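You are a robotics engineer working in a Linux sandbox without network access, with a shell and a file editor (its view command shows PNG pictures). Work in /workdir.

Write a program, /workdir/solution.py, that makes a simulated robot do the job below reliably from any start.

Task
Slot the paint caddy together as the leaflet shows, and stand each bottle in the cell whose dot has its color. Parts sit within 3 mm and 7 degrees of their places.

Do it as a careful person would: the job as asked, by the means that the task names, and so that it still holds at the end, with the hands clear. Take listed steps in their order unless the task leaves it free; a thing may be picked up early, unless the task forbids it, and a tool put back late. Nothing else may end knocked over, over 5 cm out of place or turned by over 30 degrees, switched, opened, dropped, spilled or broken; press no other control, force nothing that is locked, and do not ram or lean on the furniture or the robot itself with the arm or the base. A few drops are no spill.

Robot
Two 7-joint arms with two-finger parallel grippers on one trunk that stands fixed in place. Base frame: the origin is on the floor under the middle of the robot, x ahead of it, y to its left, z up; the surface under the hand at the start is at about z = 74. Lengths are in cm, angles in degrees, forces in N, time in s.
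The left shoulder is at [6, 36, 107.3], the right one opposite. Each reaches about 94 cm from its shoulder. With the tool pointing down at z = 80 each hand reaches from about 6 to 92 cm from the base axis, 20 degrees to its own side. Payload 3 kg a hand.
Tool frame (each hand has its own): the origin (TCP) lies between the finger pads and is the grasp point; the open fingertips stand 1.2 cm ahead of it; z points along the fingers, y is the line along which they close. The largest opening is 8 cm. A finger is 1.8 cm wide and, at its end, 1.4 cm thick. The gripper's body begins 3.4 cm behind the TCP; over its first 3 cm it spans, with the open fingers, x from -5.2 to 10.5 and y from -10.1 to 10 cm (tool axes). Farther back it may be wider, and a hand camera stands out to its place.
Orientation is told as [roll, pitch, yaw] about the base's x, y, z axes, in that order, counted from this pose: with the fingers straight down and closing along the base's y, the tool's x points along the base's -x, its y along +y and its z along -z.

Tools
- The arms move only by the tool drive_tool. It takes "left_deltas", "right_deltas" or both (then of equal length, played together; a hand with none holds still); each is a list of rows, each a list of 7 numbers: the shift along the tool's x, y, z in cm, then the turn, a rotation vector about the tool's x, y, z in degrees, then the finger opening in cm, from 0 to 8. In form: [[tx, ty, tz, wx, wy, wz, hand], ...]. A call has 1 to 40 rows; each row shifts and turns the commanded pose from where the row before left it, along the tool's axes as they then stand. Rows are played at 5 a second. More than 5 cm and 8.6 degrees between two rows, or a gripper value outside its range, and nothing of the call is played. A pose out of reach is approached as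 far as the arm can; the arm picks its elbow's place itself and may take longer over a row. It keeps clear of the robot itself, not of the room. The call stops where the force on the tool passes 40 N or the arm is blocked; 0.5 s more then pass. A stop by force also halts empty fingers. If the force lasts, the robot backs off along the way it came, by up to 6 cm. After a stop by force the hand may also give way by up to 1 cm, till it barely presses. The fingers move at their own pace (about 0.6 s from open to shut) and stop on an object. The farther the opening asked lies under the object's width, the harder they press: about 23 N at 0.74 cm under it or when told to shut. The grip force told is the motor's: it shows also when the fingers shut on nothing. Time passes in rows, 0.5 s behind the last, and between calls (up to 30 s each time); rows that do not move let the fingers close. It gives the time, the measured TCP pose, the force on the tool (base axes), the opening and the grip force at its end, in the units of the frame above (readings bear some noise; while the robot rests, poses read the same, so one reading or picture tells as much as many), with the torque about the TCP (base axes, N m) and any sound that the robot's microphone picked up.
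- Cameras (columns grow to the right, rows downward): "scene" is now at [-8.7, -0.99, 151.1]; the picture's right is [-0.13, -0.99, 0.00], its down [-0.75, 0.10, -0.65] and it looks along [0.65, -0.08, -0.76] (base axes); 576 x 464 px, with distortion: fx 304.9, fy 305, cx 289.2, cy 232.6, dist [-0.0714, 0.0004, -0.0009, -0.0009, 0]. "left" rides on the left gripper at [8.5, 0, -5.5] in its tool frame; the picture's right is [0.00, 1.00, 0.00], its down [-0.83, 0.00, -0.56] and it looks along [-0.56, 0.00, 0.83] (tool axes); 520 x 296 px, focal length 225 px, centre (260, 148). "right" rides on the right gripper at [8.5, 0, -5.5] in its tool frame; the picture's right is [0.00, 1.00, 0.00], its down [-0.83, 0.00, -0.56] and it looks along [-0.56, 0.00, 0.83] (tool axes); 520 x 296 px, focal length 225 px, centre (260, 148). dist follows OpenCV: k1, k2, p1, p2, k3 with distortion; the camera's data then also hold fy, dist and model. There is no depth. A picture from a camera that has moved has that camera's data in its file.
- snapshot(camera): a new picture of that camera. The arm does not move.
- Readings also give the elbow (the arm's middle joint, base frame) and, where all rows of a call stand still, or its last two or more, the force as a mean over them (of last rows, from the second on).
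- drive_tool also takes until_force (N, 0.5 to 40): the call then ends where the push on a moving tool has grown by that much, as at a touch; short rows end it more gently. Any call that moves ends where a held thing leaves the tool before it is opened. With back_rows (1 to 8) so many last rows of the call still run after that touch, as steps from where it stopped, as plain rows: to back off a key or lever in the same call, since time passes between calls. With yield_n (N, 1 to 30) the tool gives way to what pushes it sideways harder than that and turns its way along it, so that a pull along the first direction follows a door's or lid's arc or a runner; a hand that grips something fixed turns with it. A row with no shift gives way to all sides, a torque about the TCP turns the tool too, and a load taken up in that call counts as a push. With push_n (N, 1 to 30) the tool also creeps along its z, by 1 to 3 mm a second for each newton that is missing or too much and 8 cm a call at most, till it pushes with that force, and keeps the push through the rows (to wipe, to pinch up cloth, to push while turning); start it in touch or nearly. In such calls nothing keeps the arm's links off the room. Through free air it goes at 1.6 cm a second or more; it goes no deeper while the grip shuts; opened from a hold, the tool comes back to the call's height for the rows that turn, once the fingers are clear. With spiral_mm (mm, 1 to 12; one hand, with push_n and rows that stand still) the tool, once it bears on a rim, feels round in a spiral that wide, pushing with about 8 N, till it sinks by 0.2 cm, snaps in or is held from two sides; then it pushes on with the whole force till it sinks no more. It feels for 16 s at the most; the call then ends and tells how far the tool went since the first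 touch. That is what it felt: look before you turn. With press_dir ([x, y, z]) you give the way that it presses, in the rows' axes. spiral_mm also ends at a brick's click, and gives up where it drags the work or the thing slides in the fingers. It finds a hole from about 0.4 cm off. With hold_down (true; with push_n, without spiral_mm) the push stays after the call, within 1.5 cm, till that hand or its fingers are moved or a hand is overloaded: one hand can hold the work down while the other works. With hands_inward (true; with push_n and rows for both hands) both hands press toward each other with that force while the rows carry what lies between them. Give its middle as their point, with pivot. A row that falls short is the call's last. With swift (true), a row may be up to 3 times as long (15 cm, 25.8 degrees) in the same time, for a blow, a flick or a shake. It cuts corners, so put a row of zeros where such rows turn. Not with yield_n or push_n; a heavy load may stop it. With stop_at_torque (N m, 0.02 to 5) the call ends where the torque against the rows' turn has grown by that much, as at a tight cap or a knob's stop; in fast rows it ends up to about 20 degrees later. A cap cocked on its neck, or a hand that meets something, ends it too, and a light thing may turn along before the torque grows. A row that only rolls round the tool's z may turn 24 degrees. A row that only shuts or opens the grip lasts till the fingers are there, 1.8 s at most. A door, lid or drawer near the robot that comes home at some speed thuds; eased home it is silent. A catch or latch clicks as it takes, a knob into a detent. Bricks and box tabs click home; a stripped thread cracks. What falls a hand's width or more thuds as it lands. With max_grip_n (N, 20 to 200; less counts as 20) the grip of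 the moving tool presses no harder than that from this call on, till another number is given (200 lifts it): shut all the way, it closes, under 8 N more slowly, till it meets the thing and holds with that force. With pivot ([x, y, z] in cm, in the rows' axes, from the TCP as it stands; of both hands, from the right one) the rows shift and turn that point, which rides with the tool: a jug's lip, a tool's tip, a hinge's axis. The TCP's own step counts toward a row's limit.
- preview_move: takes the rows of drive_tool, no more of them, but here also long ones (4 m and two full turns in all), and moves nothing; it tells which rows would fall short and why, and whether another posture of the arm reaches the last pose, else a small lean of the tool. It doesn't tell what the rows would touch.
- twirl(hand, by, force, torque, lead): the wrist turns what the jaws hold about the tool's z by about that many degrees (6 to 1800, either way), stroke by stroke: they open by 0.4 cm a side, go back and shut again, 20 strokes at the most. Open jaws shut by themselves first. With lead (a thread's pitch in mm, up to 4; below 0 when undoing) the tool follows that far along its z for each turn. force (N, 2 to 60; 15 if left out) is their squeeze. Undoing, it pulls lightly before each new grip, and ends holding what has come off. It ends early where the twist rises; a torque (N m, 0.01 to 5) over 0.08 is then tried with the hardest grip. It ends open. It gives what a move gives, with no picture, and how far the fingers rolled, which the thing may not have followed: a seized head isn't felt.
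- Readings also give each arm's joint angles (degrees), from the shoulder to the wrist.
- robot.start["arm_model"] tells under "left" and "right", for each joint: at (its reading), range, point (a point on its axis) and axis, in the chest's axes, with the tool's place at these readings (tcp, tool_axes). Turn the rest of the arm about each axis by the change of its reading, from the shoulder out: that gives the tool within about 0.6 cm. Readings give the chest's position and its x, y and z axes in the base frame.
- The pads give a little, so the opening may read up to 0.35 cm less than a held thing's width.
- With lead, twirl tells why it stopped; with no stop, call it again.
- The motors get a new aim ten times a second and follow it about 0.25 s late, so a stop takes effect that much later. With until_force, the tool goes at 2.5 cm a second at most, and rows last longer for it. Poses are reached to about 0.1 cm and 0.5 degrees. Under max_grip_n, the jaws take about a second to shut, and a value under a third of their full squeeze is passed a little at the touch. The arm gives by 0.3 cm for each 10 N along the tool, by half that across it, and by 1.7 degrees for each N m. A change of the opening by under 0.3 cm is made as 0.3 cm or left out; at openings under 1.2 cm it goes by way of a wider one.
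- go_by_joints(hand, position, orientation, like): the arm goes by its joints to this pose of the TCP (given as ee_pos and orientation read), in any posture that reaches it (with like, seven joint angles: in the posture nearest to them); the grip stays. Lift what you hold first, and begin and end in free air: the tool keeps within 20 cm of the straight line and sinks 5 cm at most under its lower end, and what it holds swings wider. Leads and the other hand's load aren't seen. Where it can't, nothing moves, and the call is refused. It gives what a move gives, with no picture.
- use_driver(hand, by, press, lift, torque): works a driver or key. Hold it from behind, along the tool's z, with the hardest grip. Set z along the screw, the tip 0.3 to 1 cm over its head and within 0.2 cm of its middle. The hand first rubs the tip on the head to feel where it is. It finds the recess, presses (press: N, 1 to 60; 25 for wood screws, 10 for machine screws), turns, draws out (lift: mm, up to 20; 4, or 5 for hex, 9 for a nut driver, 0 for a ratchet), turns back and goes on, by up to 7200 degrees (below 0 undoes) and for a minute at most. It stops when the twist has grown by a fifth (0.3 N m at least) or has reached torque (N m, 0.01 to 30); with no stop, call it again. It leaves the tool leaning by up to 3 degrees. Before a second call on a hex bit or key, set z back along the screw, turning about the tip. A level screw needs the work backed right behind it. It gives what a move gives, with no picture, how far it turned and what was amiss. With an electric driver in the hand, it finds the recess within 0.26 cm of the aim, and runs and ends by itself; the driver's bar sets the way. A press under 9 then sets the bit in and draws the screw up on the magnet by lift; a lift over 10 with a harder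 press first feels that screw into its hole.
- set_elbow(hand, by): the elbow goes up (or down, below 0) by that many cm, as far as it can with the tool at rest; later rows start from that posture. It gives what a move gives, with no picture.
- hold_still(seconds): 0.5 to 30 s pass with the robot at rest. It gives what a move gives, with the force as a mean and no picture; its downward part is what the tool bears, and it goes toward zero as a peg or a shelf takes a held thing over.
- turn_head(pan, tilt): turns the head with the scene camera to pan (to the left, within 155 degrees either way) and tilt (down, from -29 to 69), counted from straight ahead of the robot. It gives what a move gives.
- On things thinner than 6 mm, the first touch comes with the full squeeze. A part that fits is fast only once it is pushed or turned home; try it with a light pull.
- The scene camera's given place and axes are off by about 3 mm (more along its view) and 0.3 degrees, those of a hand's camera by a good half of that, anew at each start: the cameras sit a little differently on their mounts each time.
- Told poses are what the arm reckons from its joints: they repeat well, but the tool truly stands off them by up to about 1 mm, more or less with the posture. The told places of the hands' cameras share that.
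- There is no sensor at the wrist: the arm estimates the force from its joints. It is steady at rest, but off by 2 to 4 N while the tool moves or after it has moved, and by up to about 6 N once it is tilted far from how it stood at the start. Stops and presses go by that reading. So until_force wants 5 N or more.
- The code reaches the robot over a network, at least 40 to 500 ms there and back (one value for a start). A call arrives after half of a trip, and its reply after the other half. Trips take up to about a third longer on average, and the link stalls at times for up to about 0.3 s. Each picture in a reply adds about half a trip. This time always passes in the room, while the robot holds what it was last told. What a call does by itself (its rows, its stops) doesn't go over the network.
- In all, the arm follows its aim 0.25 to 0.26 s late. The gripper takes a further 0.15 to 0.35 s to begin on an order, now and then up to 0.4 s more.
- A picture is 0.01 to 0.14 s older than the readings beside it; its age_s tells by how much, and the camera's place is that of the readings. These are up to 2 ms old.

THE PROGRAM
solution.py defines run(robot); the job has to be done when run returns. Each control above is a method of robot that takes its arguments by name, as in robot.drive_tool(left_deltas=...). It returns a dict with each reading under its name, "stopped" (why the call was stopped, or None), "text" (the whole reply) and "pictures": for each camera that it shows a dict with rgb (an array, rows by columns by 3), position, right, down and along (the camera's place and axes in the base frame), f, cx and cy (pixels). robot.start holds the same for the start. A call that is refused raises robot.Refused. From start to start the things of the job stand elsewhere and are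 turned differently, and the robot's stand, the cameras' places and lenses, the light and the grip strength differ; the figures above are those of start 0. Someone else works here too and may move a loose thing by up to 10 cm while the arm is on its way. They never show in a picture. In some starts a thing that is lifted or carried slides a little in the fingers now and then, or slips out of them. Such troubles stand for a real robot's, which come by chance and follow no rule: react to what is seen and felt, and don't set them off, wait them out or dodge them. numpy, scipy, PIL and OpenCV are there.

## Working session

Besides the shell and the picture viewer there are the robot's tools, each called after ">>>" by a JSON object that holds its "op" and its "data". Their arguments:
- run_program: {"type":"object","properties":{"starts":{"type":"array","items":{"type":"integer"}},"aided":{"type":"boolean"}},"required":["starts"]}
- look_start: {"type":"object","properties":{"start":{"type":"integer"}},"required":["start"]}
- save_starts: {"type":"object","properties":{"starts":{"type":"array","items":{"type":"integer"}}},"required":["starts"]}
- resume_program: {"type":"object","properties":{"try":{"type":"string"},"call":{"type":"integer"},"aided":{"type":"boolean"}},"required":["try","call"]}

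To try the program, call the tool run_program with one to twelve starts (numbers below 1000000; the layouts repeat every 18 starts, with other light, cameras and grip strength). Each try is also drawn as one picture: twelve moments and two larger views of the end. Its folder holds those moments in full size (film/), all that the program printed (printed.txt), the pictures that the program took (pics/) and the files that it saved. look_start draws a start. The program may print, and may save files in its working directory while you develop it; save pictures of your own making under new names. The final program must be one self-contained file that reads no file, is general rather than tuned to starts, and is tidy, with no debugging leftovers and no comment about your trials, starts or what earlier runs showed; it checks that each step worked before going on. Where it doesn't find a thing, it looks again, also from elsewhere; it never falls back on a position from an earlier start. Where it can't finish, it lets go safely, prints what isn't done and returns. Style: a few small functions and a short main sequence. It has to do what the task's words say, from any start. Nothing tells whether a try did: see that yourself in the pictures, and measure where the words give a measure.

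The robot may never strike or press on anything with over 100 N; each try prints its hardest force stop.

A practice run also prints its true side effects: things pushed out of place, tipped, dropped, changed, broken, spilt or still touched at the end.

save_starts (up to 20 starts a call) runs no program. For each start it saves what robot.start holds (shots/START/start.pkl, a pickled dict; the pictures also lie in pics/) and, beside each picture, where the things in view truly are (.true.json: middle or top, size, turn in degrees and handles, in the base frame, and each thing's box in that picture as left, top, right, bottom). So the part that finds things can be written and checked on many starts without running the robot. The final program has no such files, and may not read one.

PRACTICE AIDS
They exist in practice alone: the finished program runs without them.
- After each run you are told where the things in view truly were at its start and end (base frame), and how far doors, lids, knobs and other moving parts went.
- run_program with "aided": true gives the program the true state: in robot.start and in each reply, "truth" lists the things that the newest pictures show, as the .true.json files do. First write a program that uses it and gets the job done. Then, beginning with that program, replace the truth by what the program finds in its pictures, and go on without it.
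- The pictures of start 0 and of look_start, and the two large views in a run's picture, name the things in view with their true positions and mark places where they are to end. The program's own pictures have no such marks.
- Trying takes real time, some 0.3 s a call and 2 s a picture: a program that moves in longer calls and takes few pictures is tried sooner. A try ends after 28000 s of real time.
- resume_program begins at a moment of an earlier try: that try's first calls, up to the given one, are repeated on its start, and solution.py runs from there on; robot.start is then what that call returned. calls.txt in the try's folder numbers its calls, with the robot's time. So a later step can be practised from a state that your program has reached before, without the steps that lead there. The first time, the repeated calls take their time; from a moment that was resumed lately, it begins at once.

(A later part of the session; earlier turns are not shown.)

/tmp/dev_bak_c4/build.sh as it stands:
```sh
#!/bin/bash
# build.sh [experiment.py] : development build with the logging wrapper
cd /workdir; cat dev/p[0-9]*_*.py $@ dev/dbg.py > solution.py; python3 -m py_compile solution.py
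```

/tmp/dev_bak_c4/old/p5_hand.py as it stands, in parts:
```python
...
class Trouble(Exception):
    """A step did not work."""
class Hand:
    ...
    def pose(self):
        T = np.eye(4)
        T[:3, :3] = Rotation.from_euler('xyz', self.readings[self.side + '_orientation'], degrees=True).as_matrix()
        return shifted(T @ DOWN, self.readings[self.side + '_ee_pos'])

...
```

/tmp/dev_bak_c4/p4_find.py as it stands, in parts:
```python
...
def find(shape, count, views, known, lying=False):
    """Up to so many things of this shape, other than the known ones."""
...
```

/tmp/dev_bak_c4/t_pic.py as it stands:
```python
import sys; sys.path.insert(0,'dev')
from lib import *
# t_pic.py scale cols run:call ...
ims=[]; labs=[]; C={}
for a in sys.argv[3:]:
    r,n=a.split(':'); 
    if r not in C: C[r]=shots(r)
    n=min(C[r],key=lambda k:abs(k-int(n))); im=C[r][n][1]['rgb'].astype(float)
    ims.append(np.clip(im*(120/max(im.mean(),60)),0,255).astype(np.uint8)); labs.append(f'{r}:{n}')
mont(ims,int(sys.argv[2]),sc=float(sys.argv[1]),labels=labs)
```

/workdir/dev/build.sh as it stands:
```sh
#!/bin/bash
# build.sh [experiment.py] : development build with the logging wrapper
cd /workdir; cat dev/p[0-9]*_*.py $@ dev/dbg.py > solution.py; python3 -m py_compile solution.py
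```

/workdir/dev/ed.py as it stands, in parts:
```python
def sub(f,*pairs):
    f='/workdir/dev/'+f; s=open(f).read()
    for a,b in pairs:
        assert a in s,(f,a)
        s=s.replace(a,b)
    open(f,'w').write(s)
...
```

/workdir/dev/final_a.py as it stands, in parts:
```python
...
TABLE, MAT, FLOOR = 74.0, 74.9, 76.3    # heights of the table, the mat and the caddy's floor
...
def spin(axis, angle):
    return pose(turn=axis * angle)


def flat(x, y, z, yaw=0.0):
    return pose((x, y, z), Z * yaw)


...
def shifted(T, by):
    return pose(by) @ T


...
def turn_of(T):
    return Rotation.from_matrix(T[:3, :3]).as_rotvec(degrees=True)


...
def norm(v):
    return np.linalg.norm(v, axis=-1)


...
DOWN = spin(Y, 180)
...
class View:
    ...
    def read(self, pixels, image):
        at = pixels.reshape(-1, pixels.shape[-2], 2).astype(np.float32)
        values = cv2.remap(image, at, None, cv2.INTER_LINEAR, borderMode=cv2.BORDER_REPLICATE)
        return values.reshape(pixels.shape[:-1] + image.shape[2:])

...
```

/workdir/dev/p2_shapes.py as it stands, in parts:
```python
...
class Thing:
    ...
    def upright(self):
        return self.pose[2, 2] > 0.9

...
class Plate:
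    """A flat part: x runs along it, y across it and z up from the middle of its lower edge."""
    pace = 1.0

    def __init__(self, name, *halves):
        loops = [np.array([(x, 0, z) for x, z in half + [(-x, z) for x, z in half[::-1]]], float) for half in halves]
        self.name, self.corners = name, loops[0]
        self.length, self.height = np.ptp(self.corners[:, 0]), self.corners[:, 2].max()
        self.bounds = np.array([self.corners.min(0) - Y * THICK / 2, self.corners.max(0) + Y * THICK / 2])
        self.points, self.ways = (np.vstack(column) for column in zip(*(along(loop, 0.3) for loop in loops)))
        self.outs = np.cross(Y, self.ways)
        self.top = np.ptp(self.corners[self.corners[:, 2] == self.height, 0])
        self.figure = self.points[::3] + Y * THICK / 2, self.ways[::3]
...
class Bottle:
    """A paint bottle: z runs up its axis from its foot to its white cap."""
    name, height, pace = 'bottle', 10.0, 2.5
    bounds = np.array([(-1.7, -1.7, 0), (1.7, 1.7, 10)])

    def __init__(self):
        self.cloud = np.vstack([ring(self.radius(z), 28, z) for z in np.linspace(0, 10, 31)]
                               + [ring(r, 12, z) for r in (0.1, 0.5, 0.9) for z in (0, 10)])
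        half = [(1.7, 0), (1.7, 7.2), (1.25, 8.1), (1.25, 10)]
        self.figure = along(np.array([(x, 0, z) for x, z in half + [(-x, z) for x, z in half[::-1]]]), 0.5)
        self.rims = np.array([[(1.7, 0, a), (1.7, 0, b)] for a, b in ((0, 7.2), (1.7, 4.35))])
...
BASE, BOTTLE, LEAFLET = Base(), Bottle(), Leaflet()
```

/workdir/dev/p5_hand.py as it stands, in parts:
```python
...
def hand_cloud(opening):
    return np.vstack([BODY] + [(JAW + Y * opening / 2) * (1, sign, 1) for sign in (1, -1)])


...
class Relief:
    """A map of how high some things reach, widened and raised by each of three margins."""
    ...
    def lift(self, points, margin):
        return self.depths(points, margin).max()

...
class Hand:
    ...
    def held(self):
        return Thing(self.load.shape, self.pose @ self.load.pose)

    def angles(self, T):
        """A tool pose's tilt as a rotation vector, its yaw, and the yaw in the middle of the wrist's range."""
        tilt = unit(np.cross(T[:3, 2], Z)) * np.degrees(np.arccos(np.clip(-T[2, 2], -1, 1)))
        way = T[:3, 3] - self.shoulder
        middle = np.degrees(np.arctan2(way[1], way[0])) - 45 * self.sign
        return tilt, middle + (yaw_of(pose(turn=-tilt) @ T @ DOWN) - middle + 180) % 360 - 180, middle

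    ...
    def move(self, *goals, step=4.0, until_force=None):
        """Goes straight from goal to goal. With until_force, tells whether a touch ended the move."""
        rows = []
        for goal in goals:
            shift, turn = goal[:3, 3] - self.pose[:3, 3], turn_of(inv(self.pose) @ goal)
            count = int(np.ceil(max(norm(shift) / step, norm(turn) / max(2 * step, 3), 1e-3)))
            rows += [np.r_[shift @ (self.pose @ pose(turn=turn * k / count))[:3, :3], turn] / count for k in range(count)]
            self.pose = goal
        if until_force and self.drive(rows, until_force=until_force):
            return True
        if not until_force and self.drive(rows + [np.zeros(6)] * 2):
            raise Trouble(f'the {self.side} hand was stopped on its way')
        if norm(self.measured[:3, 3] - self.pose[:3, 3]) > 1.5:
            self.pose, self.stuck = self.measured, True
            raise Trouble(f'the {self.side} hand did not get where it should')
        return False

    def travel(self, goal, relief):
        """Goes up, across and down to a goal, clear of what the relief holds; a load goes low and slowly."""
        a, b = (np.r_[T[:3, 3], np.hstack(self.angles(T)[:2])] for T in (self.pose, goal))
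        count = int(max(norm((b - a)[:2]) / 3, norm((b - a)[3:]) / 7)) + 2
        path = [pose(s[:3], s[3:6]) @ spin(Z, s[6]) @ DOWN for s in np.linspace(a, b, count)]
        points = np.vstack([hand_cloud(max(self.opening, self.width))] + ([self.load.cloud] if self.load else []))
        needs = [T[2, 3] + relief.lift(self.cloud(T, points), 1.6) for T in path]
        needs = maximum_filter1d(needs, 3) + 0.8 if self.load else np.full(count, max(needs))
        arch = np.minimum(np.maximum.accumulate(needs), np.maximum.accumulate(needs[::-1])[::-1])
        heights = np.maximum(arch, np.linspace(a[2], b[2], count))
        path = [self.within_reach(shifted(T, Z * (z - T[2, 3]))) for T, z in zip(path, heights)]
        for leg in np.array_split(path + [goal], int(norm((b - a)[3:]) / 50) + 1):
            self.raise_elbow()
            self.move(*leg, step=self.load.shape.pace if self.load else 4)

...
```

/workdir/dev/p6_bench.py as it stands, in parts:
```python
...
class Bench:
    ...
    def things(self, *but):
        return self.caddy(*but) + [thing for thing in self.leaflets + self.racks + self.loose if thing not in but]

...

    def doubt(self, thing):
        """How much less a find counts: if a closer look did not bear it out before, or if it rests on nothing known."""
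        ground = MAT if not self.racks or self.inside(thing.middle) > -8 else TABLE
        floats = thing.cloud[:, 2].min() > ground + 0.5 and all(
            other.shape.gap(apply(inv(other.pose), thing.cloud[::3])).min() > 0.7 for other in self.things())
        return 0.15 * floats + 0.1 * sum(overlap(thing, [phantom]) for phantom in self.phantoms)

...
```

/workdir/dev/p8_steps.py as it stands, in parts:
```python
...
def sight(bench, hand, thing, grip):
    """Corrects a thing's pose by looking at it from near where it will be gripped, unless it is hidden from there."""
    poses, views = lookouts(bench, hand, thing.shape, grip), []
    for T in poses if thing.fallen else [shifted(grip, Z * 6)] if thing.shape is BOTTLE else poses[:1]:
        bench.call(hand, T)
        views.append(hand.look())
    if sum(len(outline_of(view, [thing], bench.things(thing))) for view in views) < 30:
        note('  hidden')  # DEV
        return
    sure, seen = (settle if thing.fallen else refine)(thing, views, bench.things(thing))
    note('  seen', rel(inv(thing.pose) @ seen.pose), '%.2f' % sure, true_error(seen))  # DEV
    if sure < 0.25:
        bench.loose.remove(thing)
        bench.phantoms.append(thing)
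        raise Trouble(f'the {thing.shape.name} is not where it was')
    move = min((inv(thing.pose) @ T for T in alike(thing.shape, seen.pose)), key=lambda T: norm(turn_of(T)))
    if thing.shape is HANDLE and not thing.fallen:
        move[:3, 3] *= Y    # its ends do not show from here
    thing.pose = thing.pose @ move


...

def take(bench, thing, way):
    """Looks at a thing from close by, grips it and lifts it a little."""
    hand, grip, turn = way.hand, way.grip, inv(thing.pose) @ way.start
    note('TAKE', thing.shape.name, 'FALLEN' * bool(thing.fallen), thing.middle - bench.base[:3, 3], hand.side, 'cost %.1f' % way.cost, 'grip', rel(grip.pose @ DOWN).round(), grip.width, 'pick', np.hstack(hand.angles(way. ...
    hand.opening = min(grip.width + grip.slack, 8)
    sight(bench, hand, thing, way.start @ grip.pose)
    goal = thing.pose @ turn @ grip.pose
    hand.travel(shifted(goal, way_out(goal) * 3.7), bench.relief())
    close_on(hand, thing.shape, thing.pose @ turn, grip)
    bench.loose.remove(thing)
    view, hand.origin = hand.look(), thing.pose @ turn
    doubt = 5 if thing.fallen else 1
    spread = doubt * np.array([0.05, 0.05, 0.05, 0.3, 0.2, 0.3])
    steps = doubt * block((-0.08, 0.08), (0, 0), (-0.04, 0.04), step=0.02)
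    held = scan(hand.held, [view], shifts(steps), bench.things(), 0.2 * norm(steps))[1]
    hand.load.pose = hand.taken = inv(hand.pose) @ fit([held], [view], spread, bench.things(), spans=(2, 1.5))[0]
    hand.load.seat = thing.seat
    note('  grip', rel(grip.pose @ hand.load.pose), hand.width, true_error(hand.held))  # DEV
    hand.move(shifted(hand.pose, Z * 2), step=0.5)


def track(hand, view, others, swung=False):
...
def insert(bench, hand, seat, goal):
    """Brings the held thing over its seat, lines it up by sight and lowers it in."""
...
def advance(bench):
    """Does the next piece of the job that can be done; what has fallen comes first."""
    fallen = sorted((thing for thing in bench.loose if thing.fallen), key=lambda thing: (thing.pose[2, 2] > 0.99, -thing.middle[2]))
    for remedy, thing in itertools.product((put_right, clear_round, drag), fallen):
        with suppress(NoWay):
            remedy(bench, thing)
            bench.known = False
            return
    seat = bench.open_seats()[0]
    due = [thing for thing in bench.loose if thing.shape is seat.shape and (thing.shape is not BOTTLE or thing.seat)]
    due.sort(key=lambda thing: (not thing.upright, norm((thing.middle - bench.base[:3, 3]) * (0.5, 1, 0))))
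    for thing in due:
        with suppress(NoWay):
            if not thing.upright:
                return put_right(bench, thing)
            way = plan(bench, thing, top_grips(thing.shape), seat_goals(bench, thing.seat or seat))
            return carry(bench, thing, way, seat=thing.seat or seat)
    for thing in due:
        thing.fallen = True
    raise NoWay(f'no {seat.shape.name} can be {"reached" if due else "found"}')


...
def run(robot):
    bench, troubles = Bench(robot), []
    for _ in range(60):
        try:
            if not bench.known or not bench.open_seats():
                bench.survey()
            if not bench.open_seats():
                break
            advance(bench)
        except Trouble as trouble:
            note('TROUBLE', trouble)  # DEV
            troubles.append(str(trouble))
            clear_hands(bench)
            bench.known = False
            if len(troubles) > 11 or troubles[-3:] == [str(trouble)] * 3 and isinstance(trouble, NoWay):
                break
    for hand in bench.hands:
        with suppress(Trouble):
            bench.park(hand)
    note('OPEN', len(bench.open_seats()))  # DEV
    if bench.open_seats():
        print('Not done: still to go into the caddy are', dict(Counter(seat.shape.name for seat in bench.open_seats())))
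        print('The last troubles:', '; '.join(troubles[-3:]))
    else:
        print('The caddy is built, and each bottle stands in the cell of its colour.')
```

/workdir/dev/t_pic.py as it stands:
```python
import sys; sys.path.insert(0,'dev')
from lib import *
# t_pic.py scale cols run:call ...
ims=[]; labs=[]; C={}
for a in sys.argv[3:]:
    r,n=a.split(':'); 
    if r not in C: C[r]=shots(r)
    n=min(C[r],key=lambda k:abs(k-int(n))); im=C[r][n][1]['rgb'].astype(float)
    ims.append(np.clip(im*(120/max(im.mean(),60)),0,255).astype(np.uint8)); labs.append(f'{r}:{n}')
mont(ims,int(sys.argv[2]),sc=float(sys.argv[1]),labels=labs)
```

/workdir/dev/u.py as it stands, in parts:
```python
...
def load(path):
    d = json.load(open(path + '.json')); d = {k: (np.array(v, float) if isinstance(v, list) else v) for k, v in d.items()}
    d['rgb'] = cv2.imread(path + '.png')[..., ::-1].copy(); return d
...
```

View /workdir/runs/029_start163/film.png

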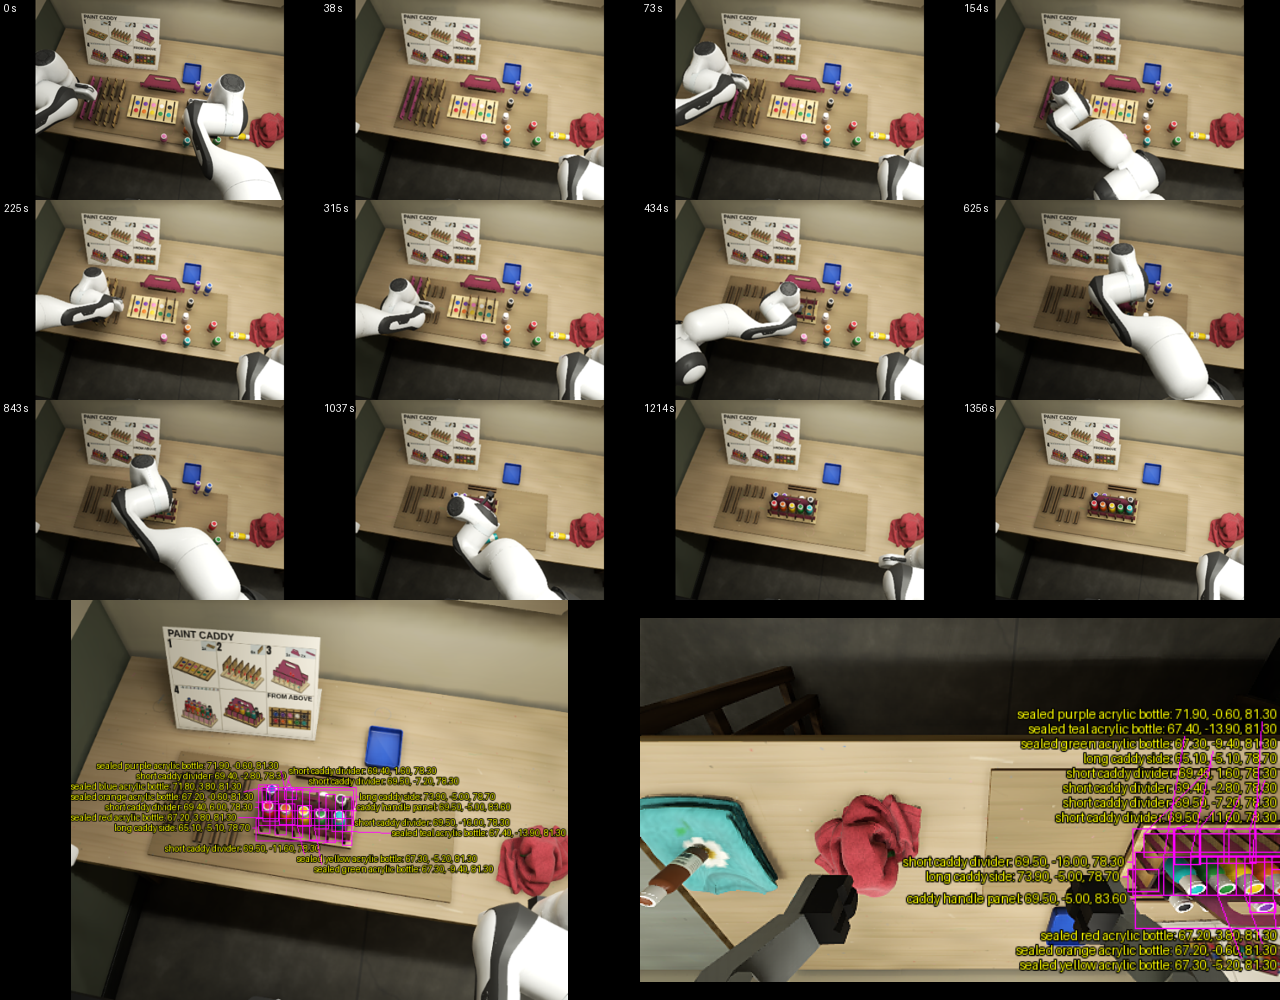

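```bash
cd /workdir && cat > dev/t_slips.py <<'EOF'
import glob,re
for d in sorted(glob.glob('/workdir/runs/0*')):
    try: L=open(d+'/notes.txt').read().split('\n'); M={l.split()[0]:l for l in open(d+'/moves.txt')}
    except Exception: continue
    for i,l in enumerate(L):
        if 'TROUBLE the bottle slipped' in l and not any('FORCED' in x for x in L[max(0,i-2):i]):
            n=l[1:].split()[0]
            t=next((x for x in L[i::-1] if 'TAKE' in x),'')
            g=next((x for x in L[i::-1] if '  grip ' in x),'')
            f=next((x for x in L[i:i+40] if 'found' in x),'')
            m=M.get(n,'')
            print(d[-12:],n,'grip@',g[1:].split()[0] if g else '',re.sub(r'\s+',' ',t[t.find('bottle')+6:t.find('put')])[:110],'|',' '.join(m.split()[4:10]),re.findall(r'row \d+',m),'|',re.sub(r'\s+',' ',f[f.find('bottle')+6:])[:48])
EOF
python3 dev/t_slips.py | sed -e 's/right cost [0-9.]* //' -e 's/left cost [0-9.]* /L /'
```

```text
/015_start59 353 grip@ 351  [-13.26 -34.8 3.42] grip [ 0. 0. 9. 0. -0. 0.] 2.5 pick [ 0. -0. 0. 60.]  | [47.7, -29.95, 87.44] [-0.1, 0.4, 50.1] ['row 5'] |  0.76 [-12.62 -33.26 3.38] [-0. -0. 1.] [-0. 1. 
/018_start70 787 grip@ 785  [-15.01 -26.44 3.55] grip [ 0. 0. 9. 0. 12. 0.] 2.5 pick [ 0. 12. -0. -0.]  | [41.99, -23.76, 87.86] [2.8, 6.6, 33.1] ['row 11'] |  0.57 [ -9.84 -13.98 0.25] [0.29 0.96 0. ] [-0.9
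/018_start75 696 grip@ 694  [-10.6 -31. 3.47] grip [ 0. 0. 9. 0. -0. 0.] 2.5 pick [-0. -0. 0. 30.]  | [62.1, -34.03, 87.88] [0.0, 0.3, 23.2] ['row 7'] |  0.59 [ -8.99 -27.81 3.7 ] [-0. 0. 1.] [ 0. 1. -
/020_start91 412 grip@ 411  [-13.92 -33.77 3.53] grip [ 0. 0. 9. 0. -12. 0.] 2.5 pick [ 6. -10. 0. 30.]  | [55.59, -38.81, 86.35] [-0.2, -12.1, 30.0] ['row 6'] |  0.69 [-13.37 -33.64 3.36] [-0. -0. 1.] [0. 1. 0
/020_start92 391 grip@ 389  [ 9.88 -26.25 3.49] grip [ 0. 0. 9. 0. -0. 0.] 2.5 pick [ 0. -0. 0. 60.]  | [66.01, -22.48, 90.97] [0.0, 0.0, 104.5] ['row 14'] |  0.67 [ 7.34 -18.66 3.35] [-0. 0. 1.] [ 0. 1. -0
/020_start94 440 grip@ 438  [ -6.18 -18.76 3.64] grip [ 0. 0. 9. 0. 12. 0.] 2.5 pick [-10. 6. 0. 60.]  | [64.33, -16.77, 92.87] [-0.3, 11.3, 51.1] ['row 5'] |  0.42 [ -6.05 -17.34 3.8 ] [-0. 0. 1.] [ 0. 1. -
021_start100 599 grip@ 597  [ -5.33 -17.55 3.55] grip [ 0. 0. 9. 0. 12. 0.] 2.5 pick [-10. 6. 0. 60.]  | [65.84, -20.36, 93.2] [-0.5, 11.0, 49.3] ['row 6'] |  0.48 [ -4.46 -16.25 3.94] [0. 0. 1.] [ 0. 1. -0
021_start100 853 grip@ 852  [-10. -28. 3.6] grip [ 0. 0. 9. 0. -12. 0.] 2.5 pick [ 6. -10. 0. 30.]  | [59.57, -33.15, 86.34] [0.1, -12.0, 30.1] ['row 6'] |  0.67 [ -9.6 -27.76 3.92] [-0. 0. 1.] [-0. 1. -0
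021_start102 709 grip@ 708  [ 21.45 -26.96 -0.51] grip [ -0. 0. 2. -0. -102. -0.] 3.4 pick [ -0. -12. 0. -0.]  | [82.98, -21.98, 78.69] [0.1, -12.3, -0.2] ['row 6'] |  0.58 [ 21.52 -27.03 -0.35] [1. 0. 0.] [-0. 1. 0
021_start105 748 grip@ 746  [ 4.53 -43.9 2.63] grip [ 0. 0. 9. 0. -12. 0.] 2.5 pick [ 6. -10. 0. 30.]  | [58.87, -15.82, 96.16] [-0.2, -11.6, 10.6] ['row 21'] |  0.68 [ -0.56 -17.72 4.12] [-0. 0. 1.] [ 0. 1. -
021_start105 812 grip@ 810  [ 22.87 -30.95 -0.53] grip [ -0. 0. 4. -0. -102. -0.] 3.4 pick [ 1. -12. 0. 2.]  | [73.44, -30.86, 79.62] [0.0, -10.8, 31.0] ['row 10'] |  0.38 [21.18 13.49 2.94] [-0.01 1. -0.02] [-1. -
/021_start97 671 grip@ 669  [ 1.98 -21.91 3.45] grip [ 0. 0. 9. 0. -0. 0.] 2.5 pick [ 0. -0. 0. 60.]  | [76.48, -24.85, 87.4] [0.0, -0.1, 45.5] ['row 6'] |  0.63 [ 1.79 -21.5 3.6 ] [-0. -0. 1.] [-0. 1. 0.
022_start105 490 grip@ 488  [-11.42 5.1 3.37] grip [ 0. 0. 9. 0. -0. 0.] 2.5 pick [ 0. 0. -0. 30.]  | [48.87, 5.52, 89.77] [0.0, -0.1, 42.9] ['row 5'] |  0.71 [-11.39 4.95 4.08] [ 0. -0. 1.] [-0. 1. 0.
023_start106 123 grip@ 121  [ -2.95 -22. 3.47] grip [ 0. 0. 9. 0. -0. 0.] 2.5 pick [ 0. -0. 0. 60.]  | [50.43, -30.97, 87.91] [-0.1, -0.1, 60.0] ['row 5'] |  0.44 [ -3.87 -25.9 3.59] [ 0. -0. 1.] [0. 1. 0.
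023_start110 1143 grip@ 1142  [ 4. -26. 0.25] grip [ -0. 0. 4. -0. -90. -0.] 3.4 pick [ 0. -0. 0. 0.]  | [62.66, -30.96, 79.45] [0.1, -0.2, -0.1] ['row 5'] | 
023_start115 68 grip@ 63  [-10.51 -10.99 3.52] grip [ 0. 0. 9. 0. -12. 0.] 2.5 pick [12. -0. 0. 90.]  | [82.43, -37.03, 86.62] [-0.5, -11.7, 30.2] ['row 4'] |  0.73 [ 8.09 -31.68 3.76] [-0. 0. 1.] [-0. 1. -0
023_start115 672 grip@ 670  [ -5.34 -24.34 3.49] grip [ 0. 0. 9. 0. -0. 0.] 2.5 pick [ 0. 0. -0. 30.]  | [69.52, -22.68, 91.34] [-0.2, 0.0, 23.2] ['row 7'] |  0.76 [ -5.03 -18.2 3.76] [0. 0. 1.] [ 0. 1. -0.
023_start115 816 grip@ 815  [ -6. -32. 0.29] grip [ -0. 0. 7. 0. -50. 0.] 3.4 pick [-35. 20. 0. 60.]  | [69.55, -35.28, 79.78] [-0.6, 39.7, 59.3] ['row 6'] |  0.54 [ -5.91 -31.51 0.61] [0.48 0.87 0. ] [-0.8
023_start117 808 grip@ 806  [ 1.32 -46.06 2.53] grip [ 0. 0. 9. 0. -0. 0.] 2.5 pick [ 0. -0. 0. 30.]  | [62.77, -22.62, 94.38] [-0.2, 0.0, 9.4] ['row 22'] |  0.70 [ 0.77 -15.39 2.95] [0.44 0.67 0.6 ] [-0.8
029_start151 379 grip@ 375  [-16.13 3.87 3.56] L grip [ 0. 0. 9. 0. -0. 0.] 2.5 pick [ 0. 0. -0. -90.]  | [65.6, 1.49, 93.07] [0.3, 0.3, -155.9] ['row 8'] |  0.77 [-9.37 5.92 3.77] [-0. -0. 1.] [0. 1. 0.] 
029_start154 380 grip@ 378  [ -5.25 -17.42 3.51] grip [ 0. 0. 9. 0. 12. 0.] 2.5 pick [-10. 6. 0. 60.]  | [65.85, -20.23, 93.0] [0.1, 11.3, 48.7] ['row 6'] |  0.50 [ -4.36 -16.14 3.52] [-0. 0. 1.] [ 0. 1. -
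029_start154 421 grip@ 419  [ -4.41 -16.14 3.53] grip [ 0. 0. 9. 0. -12. 0.] 2.5 pick [12. -0. 0. 90.]  | [65.25, -21.46, 92.87] [-0.1, -12.0, 91.1] ['row 4'] |  0.49 [ -4.46 -16.1 3.56] [-0. 0. 1.] [ 0. 1. -0
029_start154 497 grip@ 495  [-11.97 -24.61 3.49] grip [ 0. 0. 9. 0. -0. 0.] 2.5 pick [ 0. -0. 0. 60.]  | [59.65, -23.13, 87.89] [-0.1, 0.3, 46.3] ['row 7'] |  0.74 [-11.01 -21.62 3.51] [-0. -0. 1.] [-0. 1. 
029_start154 560 grip@ 558  [ 3.85 -26.03 3.45] grip [ 0. 0. 9. 0. -0. 0.] 2.5 pick [ 0. -0. 0. 60.]  | [73.25, -23.61, 91.76] [-0.1, 0.3, 44.5] ['row 8'] |  0.70 [ 3.73 -19.98 3.5 ] [-0. -0. 1.] [-0. 1. 0
029_start154 687 grip@ 685  [ -6. -28. 0.27] grip [ -0. 0. 7. 0. -50. 0.] 3.4 pick [-20. 35. 0. 30.]  | [65.36, -32.34, 80.45] [7.0, 35.0, 36.9] ['row 4'] |  0.55 [ -5.76 -27.85 0.41] [0.87 0.5 0. ] [-0.5 
029_start163 238 grip@ 237  [-16.28 -8.23 3.49] grip [ 0. 0. 9. 0. 12. 0.] 2.5 pick [-12. 0. 0. 90.]  | [53.19, -13.33, 86.44] [-0.1, 12.2, 90.2] ['row 6'] |  0.39 [25.16 6.77 0.2 ] [ 0.04 -1. -0. ] [ 1. 0.
029_start163 363 grip@ 361  [-16.36 -19.48 3.48] grip [ 0. 0. 9. 0. 12. 0.] 2.5 pick [-10. 6. 0. 60.]  | [57.44, -20.87, 88.72] [1.1, 7.1, 100.0] ['row 14'] |  0.62 [-15.33 -10.46 0.42] [-0.5 0.87 0. ] [-0.8
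```

```bash
cd /workdir && python3 dev/t_pic.py 1.2 2 029_start163:233 029_start163:237 029_start163:4 029_start163:262
```

```text
(no output)
```

View /workdir/v/a.png

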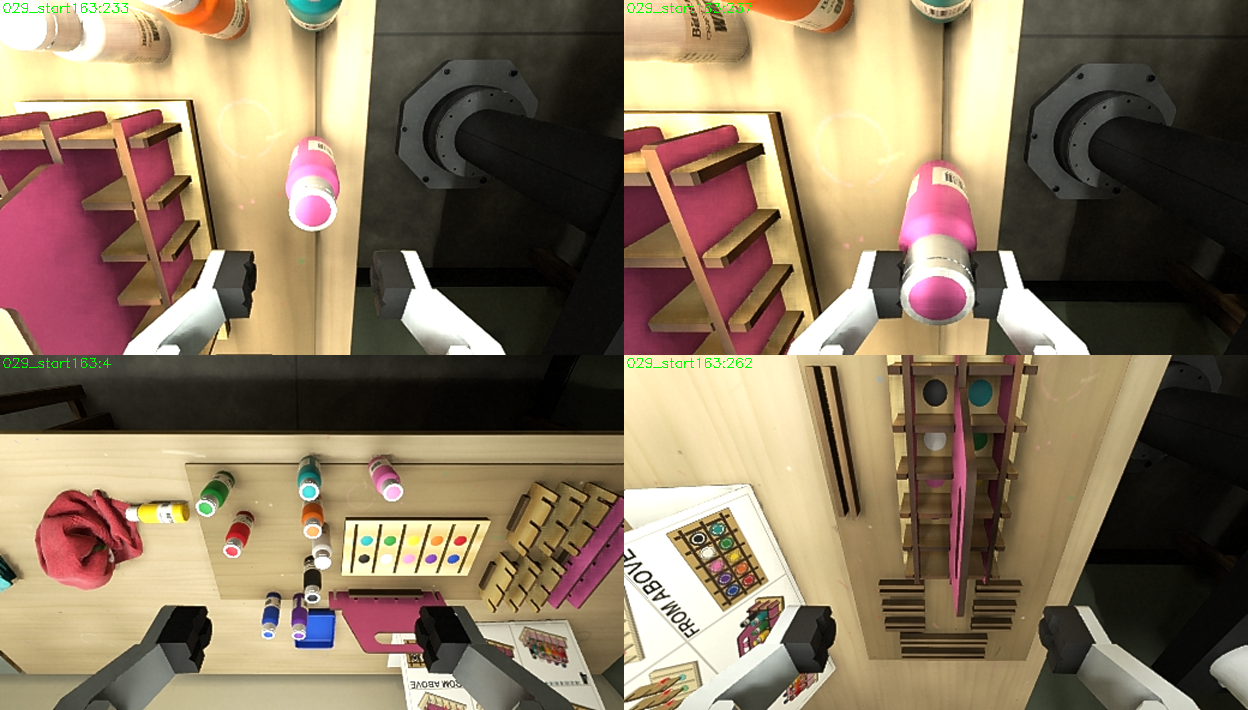

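```bash
cd /workdir && grep -B6 -A3 -m1 TROUBLE runs/029_start161/notes.txt | cut -c1-220; grep -E "^(37[0-7]) " runs/029_start161/moves.txt | cut -c1-420; echo; grep -E "TAKE bottle|TROUBLE" runs/029_start155/notes.txt | cut -c1-190; echo; for d in runs/0{15,18,20,21,22,23,29}_*; do grep -H "not where it was" $d/notes.txt | cut -c1-120; done
```

```text
[362 677]   track [0. 0.] [ 0.01 -0.02 -0.03  0.04  0.16 -0.  ] 0.44 0.63 
[364 678]   caddy [-0.01 -0.02  0.06 -0.03  0.12  0.02] 0.61 n 1870
[364 678]   track [0. 0.] [ 0.   -0.   -0.03  0.1   0.22 -0.  ] 0.39 0.64 
[366 682]   push [0. 0. 0.] False left 0.00 [-0.6, 1.3, 2.3]
[368 686] TAKE bottle  [-16.32 -31.14   3.47] left cost 5.8 grip [ 0.  0.  9.  0. -0.  0.] 2.5 pick [  0.  -0.   0. -90.] put [-0.  0.  0.  0.] 78.5
[373 699]   seen [-0.17  0.11  0.09 -0.   -0.   -0.  ] 0.63 
[375 701] TROUBLE the left hand did not get where it should
[382 710]   unwind left [44.3, 42.1, 18.9, 83.3, -14.9, 57.0, -22.3] [ 43.25 -25.65  90.65]
[410 757] find_caddy [59.46  4.98 76.32] 0.61
[410 757] loose b0.72 b0.72 b0.70
370 692.1 set_e l [40.87, 49.77, 107.93] [0.0, 0.1, 0.1] F [-1.1, -0.8, 0.3] w 3.28 0.1 E [ -4  38 138] q -4 -32 -16 148 -10 64 -13 {'hand': 'left', 'by': 30} left hand out of reach, approached as far as the arm can: row 1
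371 696.1 drive l [42.08, 11.73, 99.25] [-0.2, 0.2, -44.9] F [0.6, 0.3, 0.2] w 4.5 0.1 E [  6  35 140] q 26 -13 8 146 3 48 -13  
372 699.3 drive l [43.28, -25.61, 90.65] [-0.1, 0.0, -89.2] F [0.9, 1.4, -0.8] w 4.5 0.1 E [ 24  15 126] q 44 42 19 83 -15 57 -22  left hand out of reach, approached as far as the arm can: row 13 (row 13: the arm would meet the other arm; short by 0.8 cm and 1.0 degrees)
374 700.3 set_e l [43.25, -25.59, 90.55] [0.0, -0.1, -89.1] F [0.2, 0.9, -0.4] w 4.5 0.1 E [ 23  15 126] q 44 42 19 84 -15 57 -22 {'hand': 'left', 'by': 30} left hand out of reach, approached as far as the arm can: row 1
375 701.3 drive l [43.26, -25.6, 90.38] [0.0, -0.1, -89.1] F [0.6, 1.5, 1.6] w 4.5 0.0 E [ 23  15 126] q 44 42 19 84 -15 57 -22  left hand out of reach, approached as far as the arm can: row 2 (row 2: the arm would meet the other arm; short by 2.5 cm and 1.0 degrees)
376 702.3 drive l [43.26, -25.6, 90.39] [0.0, -0.1, -89.1] F [0.5, 1.4, 1.6] w 5.29 0.0 E [ 23  15 126] q 44 42 19 84 -15 57 -22  
377 703.1 drive l [43.27, -25.59, 90.49] [0.0, -0.1, -89.1] F [-0.1, -0.2, -0.1] w 5.29 0.0 E [ 23  15 126] q 44 42 19 84 -15 57 -22  left hand out of reach, approached as far as the arm can: row 1 (row 1: the arm would meet the other arm; short by 1.2 cm and 0.0 degrees)

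[56 107] TAKE bottle FALLEN [ 22.6  -29.8   -0.66] right cost 16.9 grip [ -0.   0.   4. 151.  -0. -98.] 3.4 pick [  1. -26.   0. 182.] put [-24.   0.   0.  90.] 76.6
[110 237] TAKE bottle  [-11.76  -8.76   3.49] right cost 9.3 grip [ 0.  0.  9.  0. -0.  0.] 2.5 pick [ 0. -0.  0. 90.] put [ 0. -0.  0. 60.] 74.9
[124 267] TAKE bottle  [ -2.95 -22.02   3.46] right cost 8.2 grip [ 0.  0.  9.  0. -0.  0.] 2.5 pick [-0. -0.  0. 30.] put [ 0. -0.  0. 60.] 74.9
[346 676] TAKE bottle  [-12.28   1.59   3.5 ] left cost 3.6 grip [ 0.  0.  9.  0. 12.  0.] 2.5 pick [ 12.   0.  -0. -90.] put [  -0.  -12.    0. -181.] 76.3
[362 709] TAKE bottle  [  3.88 -19.02   3.4 ] right cost 4.4 grip [ 0.  0.  9.  0. -0.  0.] 2.5 pick [ 0. -0.  0. 60.] put [  0.   0.  -0. -31.] 77.0
[383 751] TAKE bottle  [-10.18 -18.94   3.47] left cost 6.4 grip [  0.   0.   9.   0. -12.   0.] 2.5 pick [-12.  -0.   0. -90.] put [ -0. -12.   0.  -1.] 78.4
[402 791] TAKE bottle  [ -4.18 -24.     3.57] right cost 7.4 grip [ 0.  0.  9.  0. -0.  0.] 2.5 pick [ 0. -0.  0. 60.] put [ 0.  0. -0. -1.] 78.4
[420 826] TAKE bottle  [-11.78 -26.32   3.45] right cost 3.9 grip [ 0.  0.  9.  0. 12.  0.] 2.5 pick [-12.  -0.   0.  90.] put [  6. -10.   0. 209.] 76.3
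[438 863] TAKE bottle  [ -3.15 -32.09   3.45] right cost 8.7 grip [ 0.  0.  9.  0. -0.  0.] 2.5 pick [ 0. -0.  0. 60.] put [ 0.  0. -0. -1.] 78.5
[456 898] TAKE bottle  [ -4.41 -38.52   3.43] right cost 7.2 grip [ 0.  0.  9.  0. -0.  0.] 2.5 pick [ 0.  0. -0. 60.] put [ 0.  0. -0. -1.] 78.4
[474 930] TAKE bottle  [ 11.7  -29.88   0.27] right cost 11.9 grip [ -0.   0.   7.   0. -50.   0.] 3.4 pick [ 40.   1.  -0. -88.] put [ 43.  25.  -0. 120.] 74.9
[493 972] TAKE bottle  [ -8.   -34.     3.55] left cost 7.1 grip [  0.   0.   9.   0. -24.   0.] 2.5 pick [-21. -12.   0. -60.] put [ -12.   21.    0. -151.] 76.4
[516 1022] TAKE bottle  [  9.64 -47.24  -0.5 ] right cost 6.9 grip [  -0.    0.    4.  127.   -0. -127.] 3.4 pick [-0.  0.  0. 87.] put [ -0.  -0.   0. 120.] 76.6
[536 1060] TAKE bottle  [ -8.   -34.     0.29] right cost 9.6 grip [ -0.   0.   7.   0. -50.   0.] 3.4 pick [ 35.  20.  -0. -60.] put [ 43.  25.  -0. 120.] 74.9
[557 1104] TAKE bottle  [ -8.   -34.     3.59] right cost 7.1 grip [ 0.  0.  9.  0. -0.  0.] 2.5 pick [ 0. -0.  0. 60.] put [-0. -0.  0. -1.] 78.4
[574 1135] TROUBLE no bottle can be reached
[606 1197] TAKE bottle FALLEN [  3.84 -27.98   3.45] right cost 5.5 grip [ 0.  0.  9.  0. -0.  0.] 2.5 pick [ 0. -0.  0. 71.] put [ 0. -0.  0. 60.] 74.9
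[653 1288] TAKE bottle  [-11.97 -23.89   3.48] left cost 7.1 grip [ 0.  0.  9.  0. 12.  0.] 2.5 pick [   6.  -10.    0. -150.] put [ 0. 12. -0. -1.] 78.4

runs/018_start61/notes.txt:[489 1077] TROUBLE the caddy is not where it was
runs/018_start61/notes.txt:[525 1146] TROUBLE the caddy is not where it was
runs/018_start61/notes.txt:[564 1218] TROUBLE the caddy is not where it was
runs/018_start61/notes.txt:[602 1290] TROUBLE the caddy is not where it was
runs/018_start61/notes.txt:[638 1358] TROUBLE the caddy is not where it was
runs/018_start61/notes.txt:[674 1427] TROUBLE the caddy is not where it was
runs/018_start61/notes.txt:[712 1499] TROUBLE the caddy is not where it was
runs/018_start61/notes.txt:[750 1570] TROUBLE the caddy is not where it was
runs/018_start61/notes.txt:[789 1642] TROUBLE the caddy is not where it was
runs/018_start61/notes.txt:[827 1713] TROUBLE the caddy is not where it was
runs/018_start62/notes.txt:[601 1252] TROUBLE the bottle is not where it was
runs/018_start62/notes.txt:[703 1474] TROUBLE the bottle is not where it was
runs/018_start62/notes.txt:[814 1758] TROUBLE the bottle is not where it was
runs/018_start80/notes.txt:[720 1271] TROUBLE the bottle is not where it was
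runs/021_start105/notes.txt:[856 1619] TROUBLE the bottle is not where it was
runs/021_start105/notes.txt:[899 1718] TROUBLE the bottle is not where it was
runs/021_start105/notes.txt:[1016 2001] TROUBLE the bottle is not where it was
```

```bash
cd /workdir && grep -B4 -A1 -m1 "was stopped" runs/027_start143/notes.txt | cut -c1-230; grep -E "^(27[0-6]) " runs/027_start143/moves.txt | cut -c1-330; echo; grep -B22 -A6 -m1 "does not go" runs/027_start140/notes.txt | grep -v "  caddy" | cut -c1-200; echo; grep -E "push|TAKE" runs/027_start141/notes.txt | cut -c1-120
```

```text
[264 491] paints [(0, -14, -2), (7, 0, -39), (8, 11, -34), (6, -12, -20), (9, 10, -28), (4, 4, -19), (5, -15, -12), (2, -16, -31), (1, 4, -26), (3, -6, -30)] [0.03 0.11 0.11 0.04 0.13 0.15 0.12 0.08 0.05 0.06]
[264 491] TAKE handle FALLEN [15.   -1.2   0.91] right cost 13.8 grip [-11.   0.   3. -72.   0.   0.] 4.8 pick [-0. 18.  0. 90.] put [ 37.  16.  -0. 161.] 89.1
[269 526]   seen [-0.08  0.17 -0.05  0.38 -0.18 -0.05] 0.63 err [ 0.06 -0.13  0.06] tilt 90
[273 534]   grip [ 0.04  0.43  0.15 -0.15  0.13  0.16] 4.62 err [ 0.11 -0.08  0.1 ] tilt 90
[274 536] TROUBLE the right hand was stopped on its way
[310 599] find_caddy [59.5   4.98 76.23] 0.63
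270 527.9 drive r [70.93, -7.67, 81.34] [18.1, 0.1, 90.4] F [-1.2, -1.0, 3.1] w 5.67 0.1 E [ 36 -27 116] q 14 60 13 62 -5 76 -66  
271 532.3 drive r [69.68, -7.71, 77.4] [18.0, 0.1, 90.4] F [1.7, -2.3, 2.5] w 5.67 0.1 E [ 36 -27 116] q 14 61 13 67 -5 70 -66 {'until_force': 6} stopped in row 18 (right hand): the force on the tool changed by as much as was asked; the commanded pose now lies on the row's line, as far along as the tool got
272 533.8 drive r [69.68, -7.71, 77.4] [18.0, 0.1, 90.3] F [1.1, -2.8, 2.4] w 4.62 21.8 E [ 36 -27 116] q 14 61 13 67 -5 70 -66  
274 535.5 drive r [69.66, -7.69, 79.45] [18.0, 0.1, 90.3] F [0.3, -1.7, 1.9] w 2.0 0.1 E [ 36 -27 117] q 14 58 13 68 -5 71 -66  stopped in row 6 (right hand): the held thing left the tool; the commanded pose is now the measured one
275 536.2 drive l [40.97, 50.08, 107.98] [-0.1, -0.2, -0.1] F [0.4, -1.3, 0.9] w 8.0 0.1 E [ -4  38 138] q -4 -32 -16 148 -9 64 -14  
276 537.9 drive l [40.96, 50.13, 111.97] [-0.1, -0.3, -0.1] F [0.1, -2.2, -1.0] w 8.0 0.1 E [ -5  37 138] q -4 -34 -15 143 -9 70 -14  

[156 321]   confirm [ 0.  0.  0. -0.  0.  0.] 0.62
[156 321] TAKE divider  [-7.63 27.52  1.41] left cost 3.5 grip [ 0.  0.  5.  0. 12.  0.] 0.6 pick [ 0. 12. -0. -0.] put [-0. 12.  0.  0.] 75.6
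[158 325]   seen [-0.   -0.   -0.02  0.    0.   -0.14] 0.47 err [ 0.03 -0.01  0.04] tilt 0
[162 331]   grip [ 0.03  0.01 -0.01 -0.14 -0.08  0.06] 0.58 err [ 0.08 -0.01 -0.02] tilt 0
[165 339]   track [0. 0.] [ 0.01  0.    0.   -0.02 -0.1   0.01] 0.62 0.72 err [0.04 0.03 0.02] tilt 0
[167 341]   track [0.08 0.  ] [ 0.    0.01 -0.08 -0.04 -0.02  0.09] 0.61 0.64 err [ 0.04  0.03 -0.05] tilt 0
[169 345]   push [-0.03 -0.    0.  ] False left -0.30 [-0.8, 0.0, 2.9]
[173 350]   confirm [-0.  0.  0. -0.  0. -0.] 0.54
[173 350] TAKE side  [ 0.58 32.01  1.01] left cost 5.7 grip [-9.  0.  4.  0. -0.  0.] 0.6 pick [-0.  0.  0. -0.] put [  0.  -0.   0. -90.] 76.4
[175 354]   seen [-0.01  0.01 -0.01 -0.   -0.    0.07] 0.61 err [0.03 0.01 0.05] tilt 0
[179 361]   grip [ 0.11  0.02  0.02 -0.06 -0.01 -0.02] 0.58 err [0.17 0.03 0.04] tilt 0
[183 376]   track [0. 0.] [ 0.01  0.    0.    0.   -0.03  0.06] 0.52 0.74 err [ 0.1  -0.09  0.06] tilt 0
[185 378]   track [-0.08  0.  ] [ 0.01  0.    0.08  0.03 -0.07  0.05] 0.43 0.65 err [ 0.05 -0.13  0.15] tilt 0
[187 384]   push [0. 0. 0.] True left 1.49 [0.0, 1.3, -0.1]
[189 386]   track [-0.08 -1.  ] [ 0.07 -0.    0.22 -0.01 -1.06  0.02] 0.41 0.64 err [ 0.09 -0.08 -0.51] tilt 4
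[189 386] TROUBLE the side does not go into its place
[195 405]   track [-0.08 -1.  ] [ 0.07 -0.01  0.23  0.02 -0.94  0.  ] 0.43 0.53 err [ 0.05 -0.04 -0.41] tilt 3
[197 410]   down 0 True left 0.21
[229 469] find_caddy [59.32  9.96 76.33] 0.72
[229 469] loose h0.73 s0.75 b0.84 b0.80 b0.79 b0.78 b0.78 b0.76 b0.78 b0.77 b0.69 b0.52 s0.73
[229 469] find_caddy [59.32  9.96 76.33] 0.72

[53 112] TAKE bottle  [  3.22 -17.22   3.49] right cost 7.9 grip [ 0.  0.  9.  0. -0.  0.] 2.5 pick [-0. -0.  0. 60.] pu
[67 171] TAKE divider  [ 7.31 18.62  1.37] left cost 3.8 grip [ 0.  0.  5.  0. -0.  0.] 0.6 pick [-0.  0.  0. -0.] put [
[82 205]   push [-0.03  0.    0.  ] True left 0.04 [-0.1, -0.3, -0.2]
[87 211] TAKE divider  [-7.67 18.45  1.35] right cost 3.9 grip [ 0.  0.  5.  0. -0.  0.] 0.6 pick [ -0.  -0.   0. 180.] 
[109 268]   push [-0.03 -0.    0.  ] True left 0.67 [-0.9, -0.8, -2.4]
[115 275]   push [-0.08 -0.    0.  ] True left 0.05 [-2.8, 0.1, -0.5]
[119 281] TAKE divider  [ 7.2  23.19  1.37] left cost 3.7 grip [ 0.  0.  5.  0. -0.  0.] 0.6 pick [-0.  0.  0.  0.] put 
[133 313]   push [-0.03  0.    0.  ] False left -0.30 [-0.7, 1.5, 5.5]
[137 319] TAKE divider  [-7.84 22.97  1.37] left cost 3.8 grip [ 0.  0.  5.  0. 12.  0.] 0.6 pick [-0. 12.  0.  0.] put 
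[150 345]   push [-0.03 -0.    0.  ] False left -0.30 [-1.6, 0.5, 3.5]
[154 351] TAKE divider  [ 7.17 27.53  1.36] left cost 3.7 grip [ 0.  0.  5.  0. -0.  0.] 0.6 pick [ 0. -0.  0. -0.] put 
[171 393]   push [0.03 0.   0.  ] True left 0.57 [0.7, 0.8, -0.8]
[177 400]   push [0.08 0.   0.  ] True left 0.59 [0.8, 1.3, -1.7]
[183 407]   push [0.15 0.   0.  ] True left 0.54 [-0.6, 0.0, -1.0]
[189 415]   push [-0.09 -0.    0.  ] True left 0.33 [0.8, 0.2, 1.1]
[195 422]   push [ 0.03 -0.07  0.  ] True left 0.00 [0.4, 1.4, -1.0]
[200 429] TAKE divider  [-7.89 27.51  1.34] left cost 3.7 grip [ 0.  0.  5.  0. 12.  0.] 0.6 pick [-0. 12.  0.  1.] put 
[216 463]   push [-0.03  0.    0.  ] True left -0.02 [0.0, 0.7, -0.4]
[220 468] TAKE side  [ 0.31 32.02  0.97] left cost 5.7 grip [-9.  0.  4.  0. -0.  0.] 0.6 pick [  -0.    0.    0. -180.]
[237 510]   push [0. 0. 0.] True left -0.03 [-0.6, -0.1, 0.9]
[241 515] TAKE side  [ 0.28 36.53  0.98] left cost 2.8 grip [ 0.  0.  4.  0. -0.  0.] 0.6 pick [-0.  0.  0.  0.] put [ -
[256 551]   push [0. 0. 0.] False left -0.30 [0.0, 1.5, 3.5]
[260 557] TAKE handle  [12.95 -3.12  5.82] right cost 2.5 grip [ 0.  0. 14.  0. -0.  0.] 0.6 pick [ 0.  0. -0. 90.] put 
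[333 742] TAKE handle FALLEN [ 5.9  -1.69  5.78] right cost 4.0 grip [  0.   0.  14.   0. -12.   0.] 0.6 pick [ 12. -12.
[380 870] TAKE handle  [12.92 -2.87  5.89] right cost 2.8 grip [  0.   0.  14.   0. -12.   0.] 0.6 pick [12.  0. -0. 90.
[395 907]   push [0. 0. 0.] False left -0.30 [-2.8, -1.5, 3.3]
```

```bash
cd /workdir && cat dev/ed.py && cat > /tmp/e.py <<'EOF'
import sys; sys.path.insert(0,'/workdir/dev')
from ed import *
sub('p2_shapes.py',
 ('''its lower edge."""
    pace = 1.0

''','''its lower edge."""

'''),
 ("name, height, pace = 'bottle', 10.0, 2.5","name, height = 'bottle', 10.0"))
sub('p5_hand.py',
 ('''            raise Trouble(f'the {self.side} hand was stopped on its way')''',
  '''            raise Trouble(f'the {self.side} hand was stopped ({self.reply["stopped"]})')'''),
 ('''    def travel(self, goal, relief):
        """Goes up, across and down to a goal, clear of what the relief holds; a load goes low and slowly."""
        a, b = (np.r_[T[:3, 3], np.hstack(self.angles(T)[:2])] for T in (self.pose, goal))
        count = int(max(norm((b - a)[:2]) / 3, norm((b - a)[3:]) / 7)) + 2
        path = [pose(s[:3], s[3:6]) @ spin(Z, s[6]) @ DOWN for s in np.linspace(a, b, count)]
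        points =''','''    def route(self, goal):
        """Tool poses on the straight way to a goal, and how far they turn. An upright bottle stays upright."""
        a, b = (np.r_[T[:3, 3], np.hstack(self.angles(T)[:2])] for T in (self.pose, goal))
        turn = norm((b - a)[3:])
        steps = np.linspace(a, b, int(max(norm((b - a)[:2]) / 3, turn / 7)) + 2)
        if self.load and self.load.shape is BOTTLE and min((T @ self.load.pose)[2, 2] for T in (self.pose, goal)) > 0.98:
            return [flat(*s[:3], s[6] - a[6]) @ pose(turn=turn_of(self.pose)) for s in steps], turn
        return [pose(s[:3], s[3:6]) @ spin(Z, s[6]) @ DOWN for s in steps], turn

    def travel(self, goal, relief):
        """Goes up, across and down to a goal, clear of what the relief holds; a load goes low and slowly."""
        path, turn = self.route(goal)
        points ='''),
 ("np.full(count, max(needs))","np.full(len(path), max(needs))"),
 ("np.linspace(a[2], b[2], count))","[T[2, 3] for T in path])"),
 ("int(norm((b - a)[3:]) / 50) + 1","int(turn / 50) + 1"),
 ("step=self.load.shape.pace if self.load else 4","step=1.2 if self.load else 4"))
sub('p6_bench.py',
 ('''    def doubt(self, thing):''','''    def forget(self, thing):
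        """Gives up a find that may have been a false one, so that the part is searched for anew."""
        self.loose.remove(thing)
        self.phantoms.append(thing)

    def doubt(self, thing):'''))
sub('p8_steps.py',
 ('''        bench.loose.remove(thing)
        bench.phantoms.append(thing)
''','''        bench.forget(thing)
'''),
 ('''    hand.move(shifted(hand.pose, Z * 2), step=0.5)

''','''    hand.move(shifted(hand.pose, Z * 2 + inward(bench, hand)), step=0.5)

'''),
 ('''def take(bench, thing, way):''','''def inward(bench, hand):
    """A shift that takes a held bottle away from the mat's near edge, as far as there is room."""
    cloud = hand.held.cloud
    wanted = np.clip(bench.area[0][0] + 3 - cloud[:, 0].min(), 0, 3)
    if hand.load.shape is BOTTLE and wanted and cloud[:, 2].min() > MAT - 0.4:
        others, points = Relief(bench.things(), TABLE - 2), np.vstack([cloud, hand.cloud(hand.pose, hand_cloud(hand.width))])
        shares = itertools.takewhile(lambda share: others.lift(points + share * (X * wanted + Z * 2), 0.6) < 0, (1 / 3, 2 / 3, 1))
        return X * wanted * max(shares, default=0)
    return 0


def take(bench, thing, way):'''),
 ('''    for thing in due:
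        thing.fallen = True
''','''    for thing in due:
        if thing.fallen:
            bench.forget(thing)
        thing.fallen = True
'''),
 ('''            troubles.append(str(trouble))
''','''            print(f'Looking again: {trouble}.')
            troubles.append(str(trouble))
'''),
 ('''        print('The last troubles:', '; '.join(troubles[-3:]))
''',''))
EOF
python3 /tmp/e.py && bash dev/build.sh
```

```text
def sub(f,*pairs):
    f='/workdir/dev/'+f; s=open(f).read()
    for a,b in pairs:
        assert a in s,(f,a)
        s=s.replace(a,b)
    open(f,'w').write(s)
def cut(f,a,b,new):
    """replace from the start of a up to the start of b (or the end)"""
    f='/workdir/dev/'+f; s=open(f).read(); i=s.index(a); j=s.index(b,i) if b else len(s)
    open(f,'w').write(s[:i]+new+s[j:])
```

```bash
cd /workdir && sed -i "s/print(f'Looking again: {trouble}.')/print('Setback:', trouble)/" dev/p8_steps.py && bash dev/build.sh
```

```text
(no output)
```

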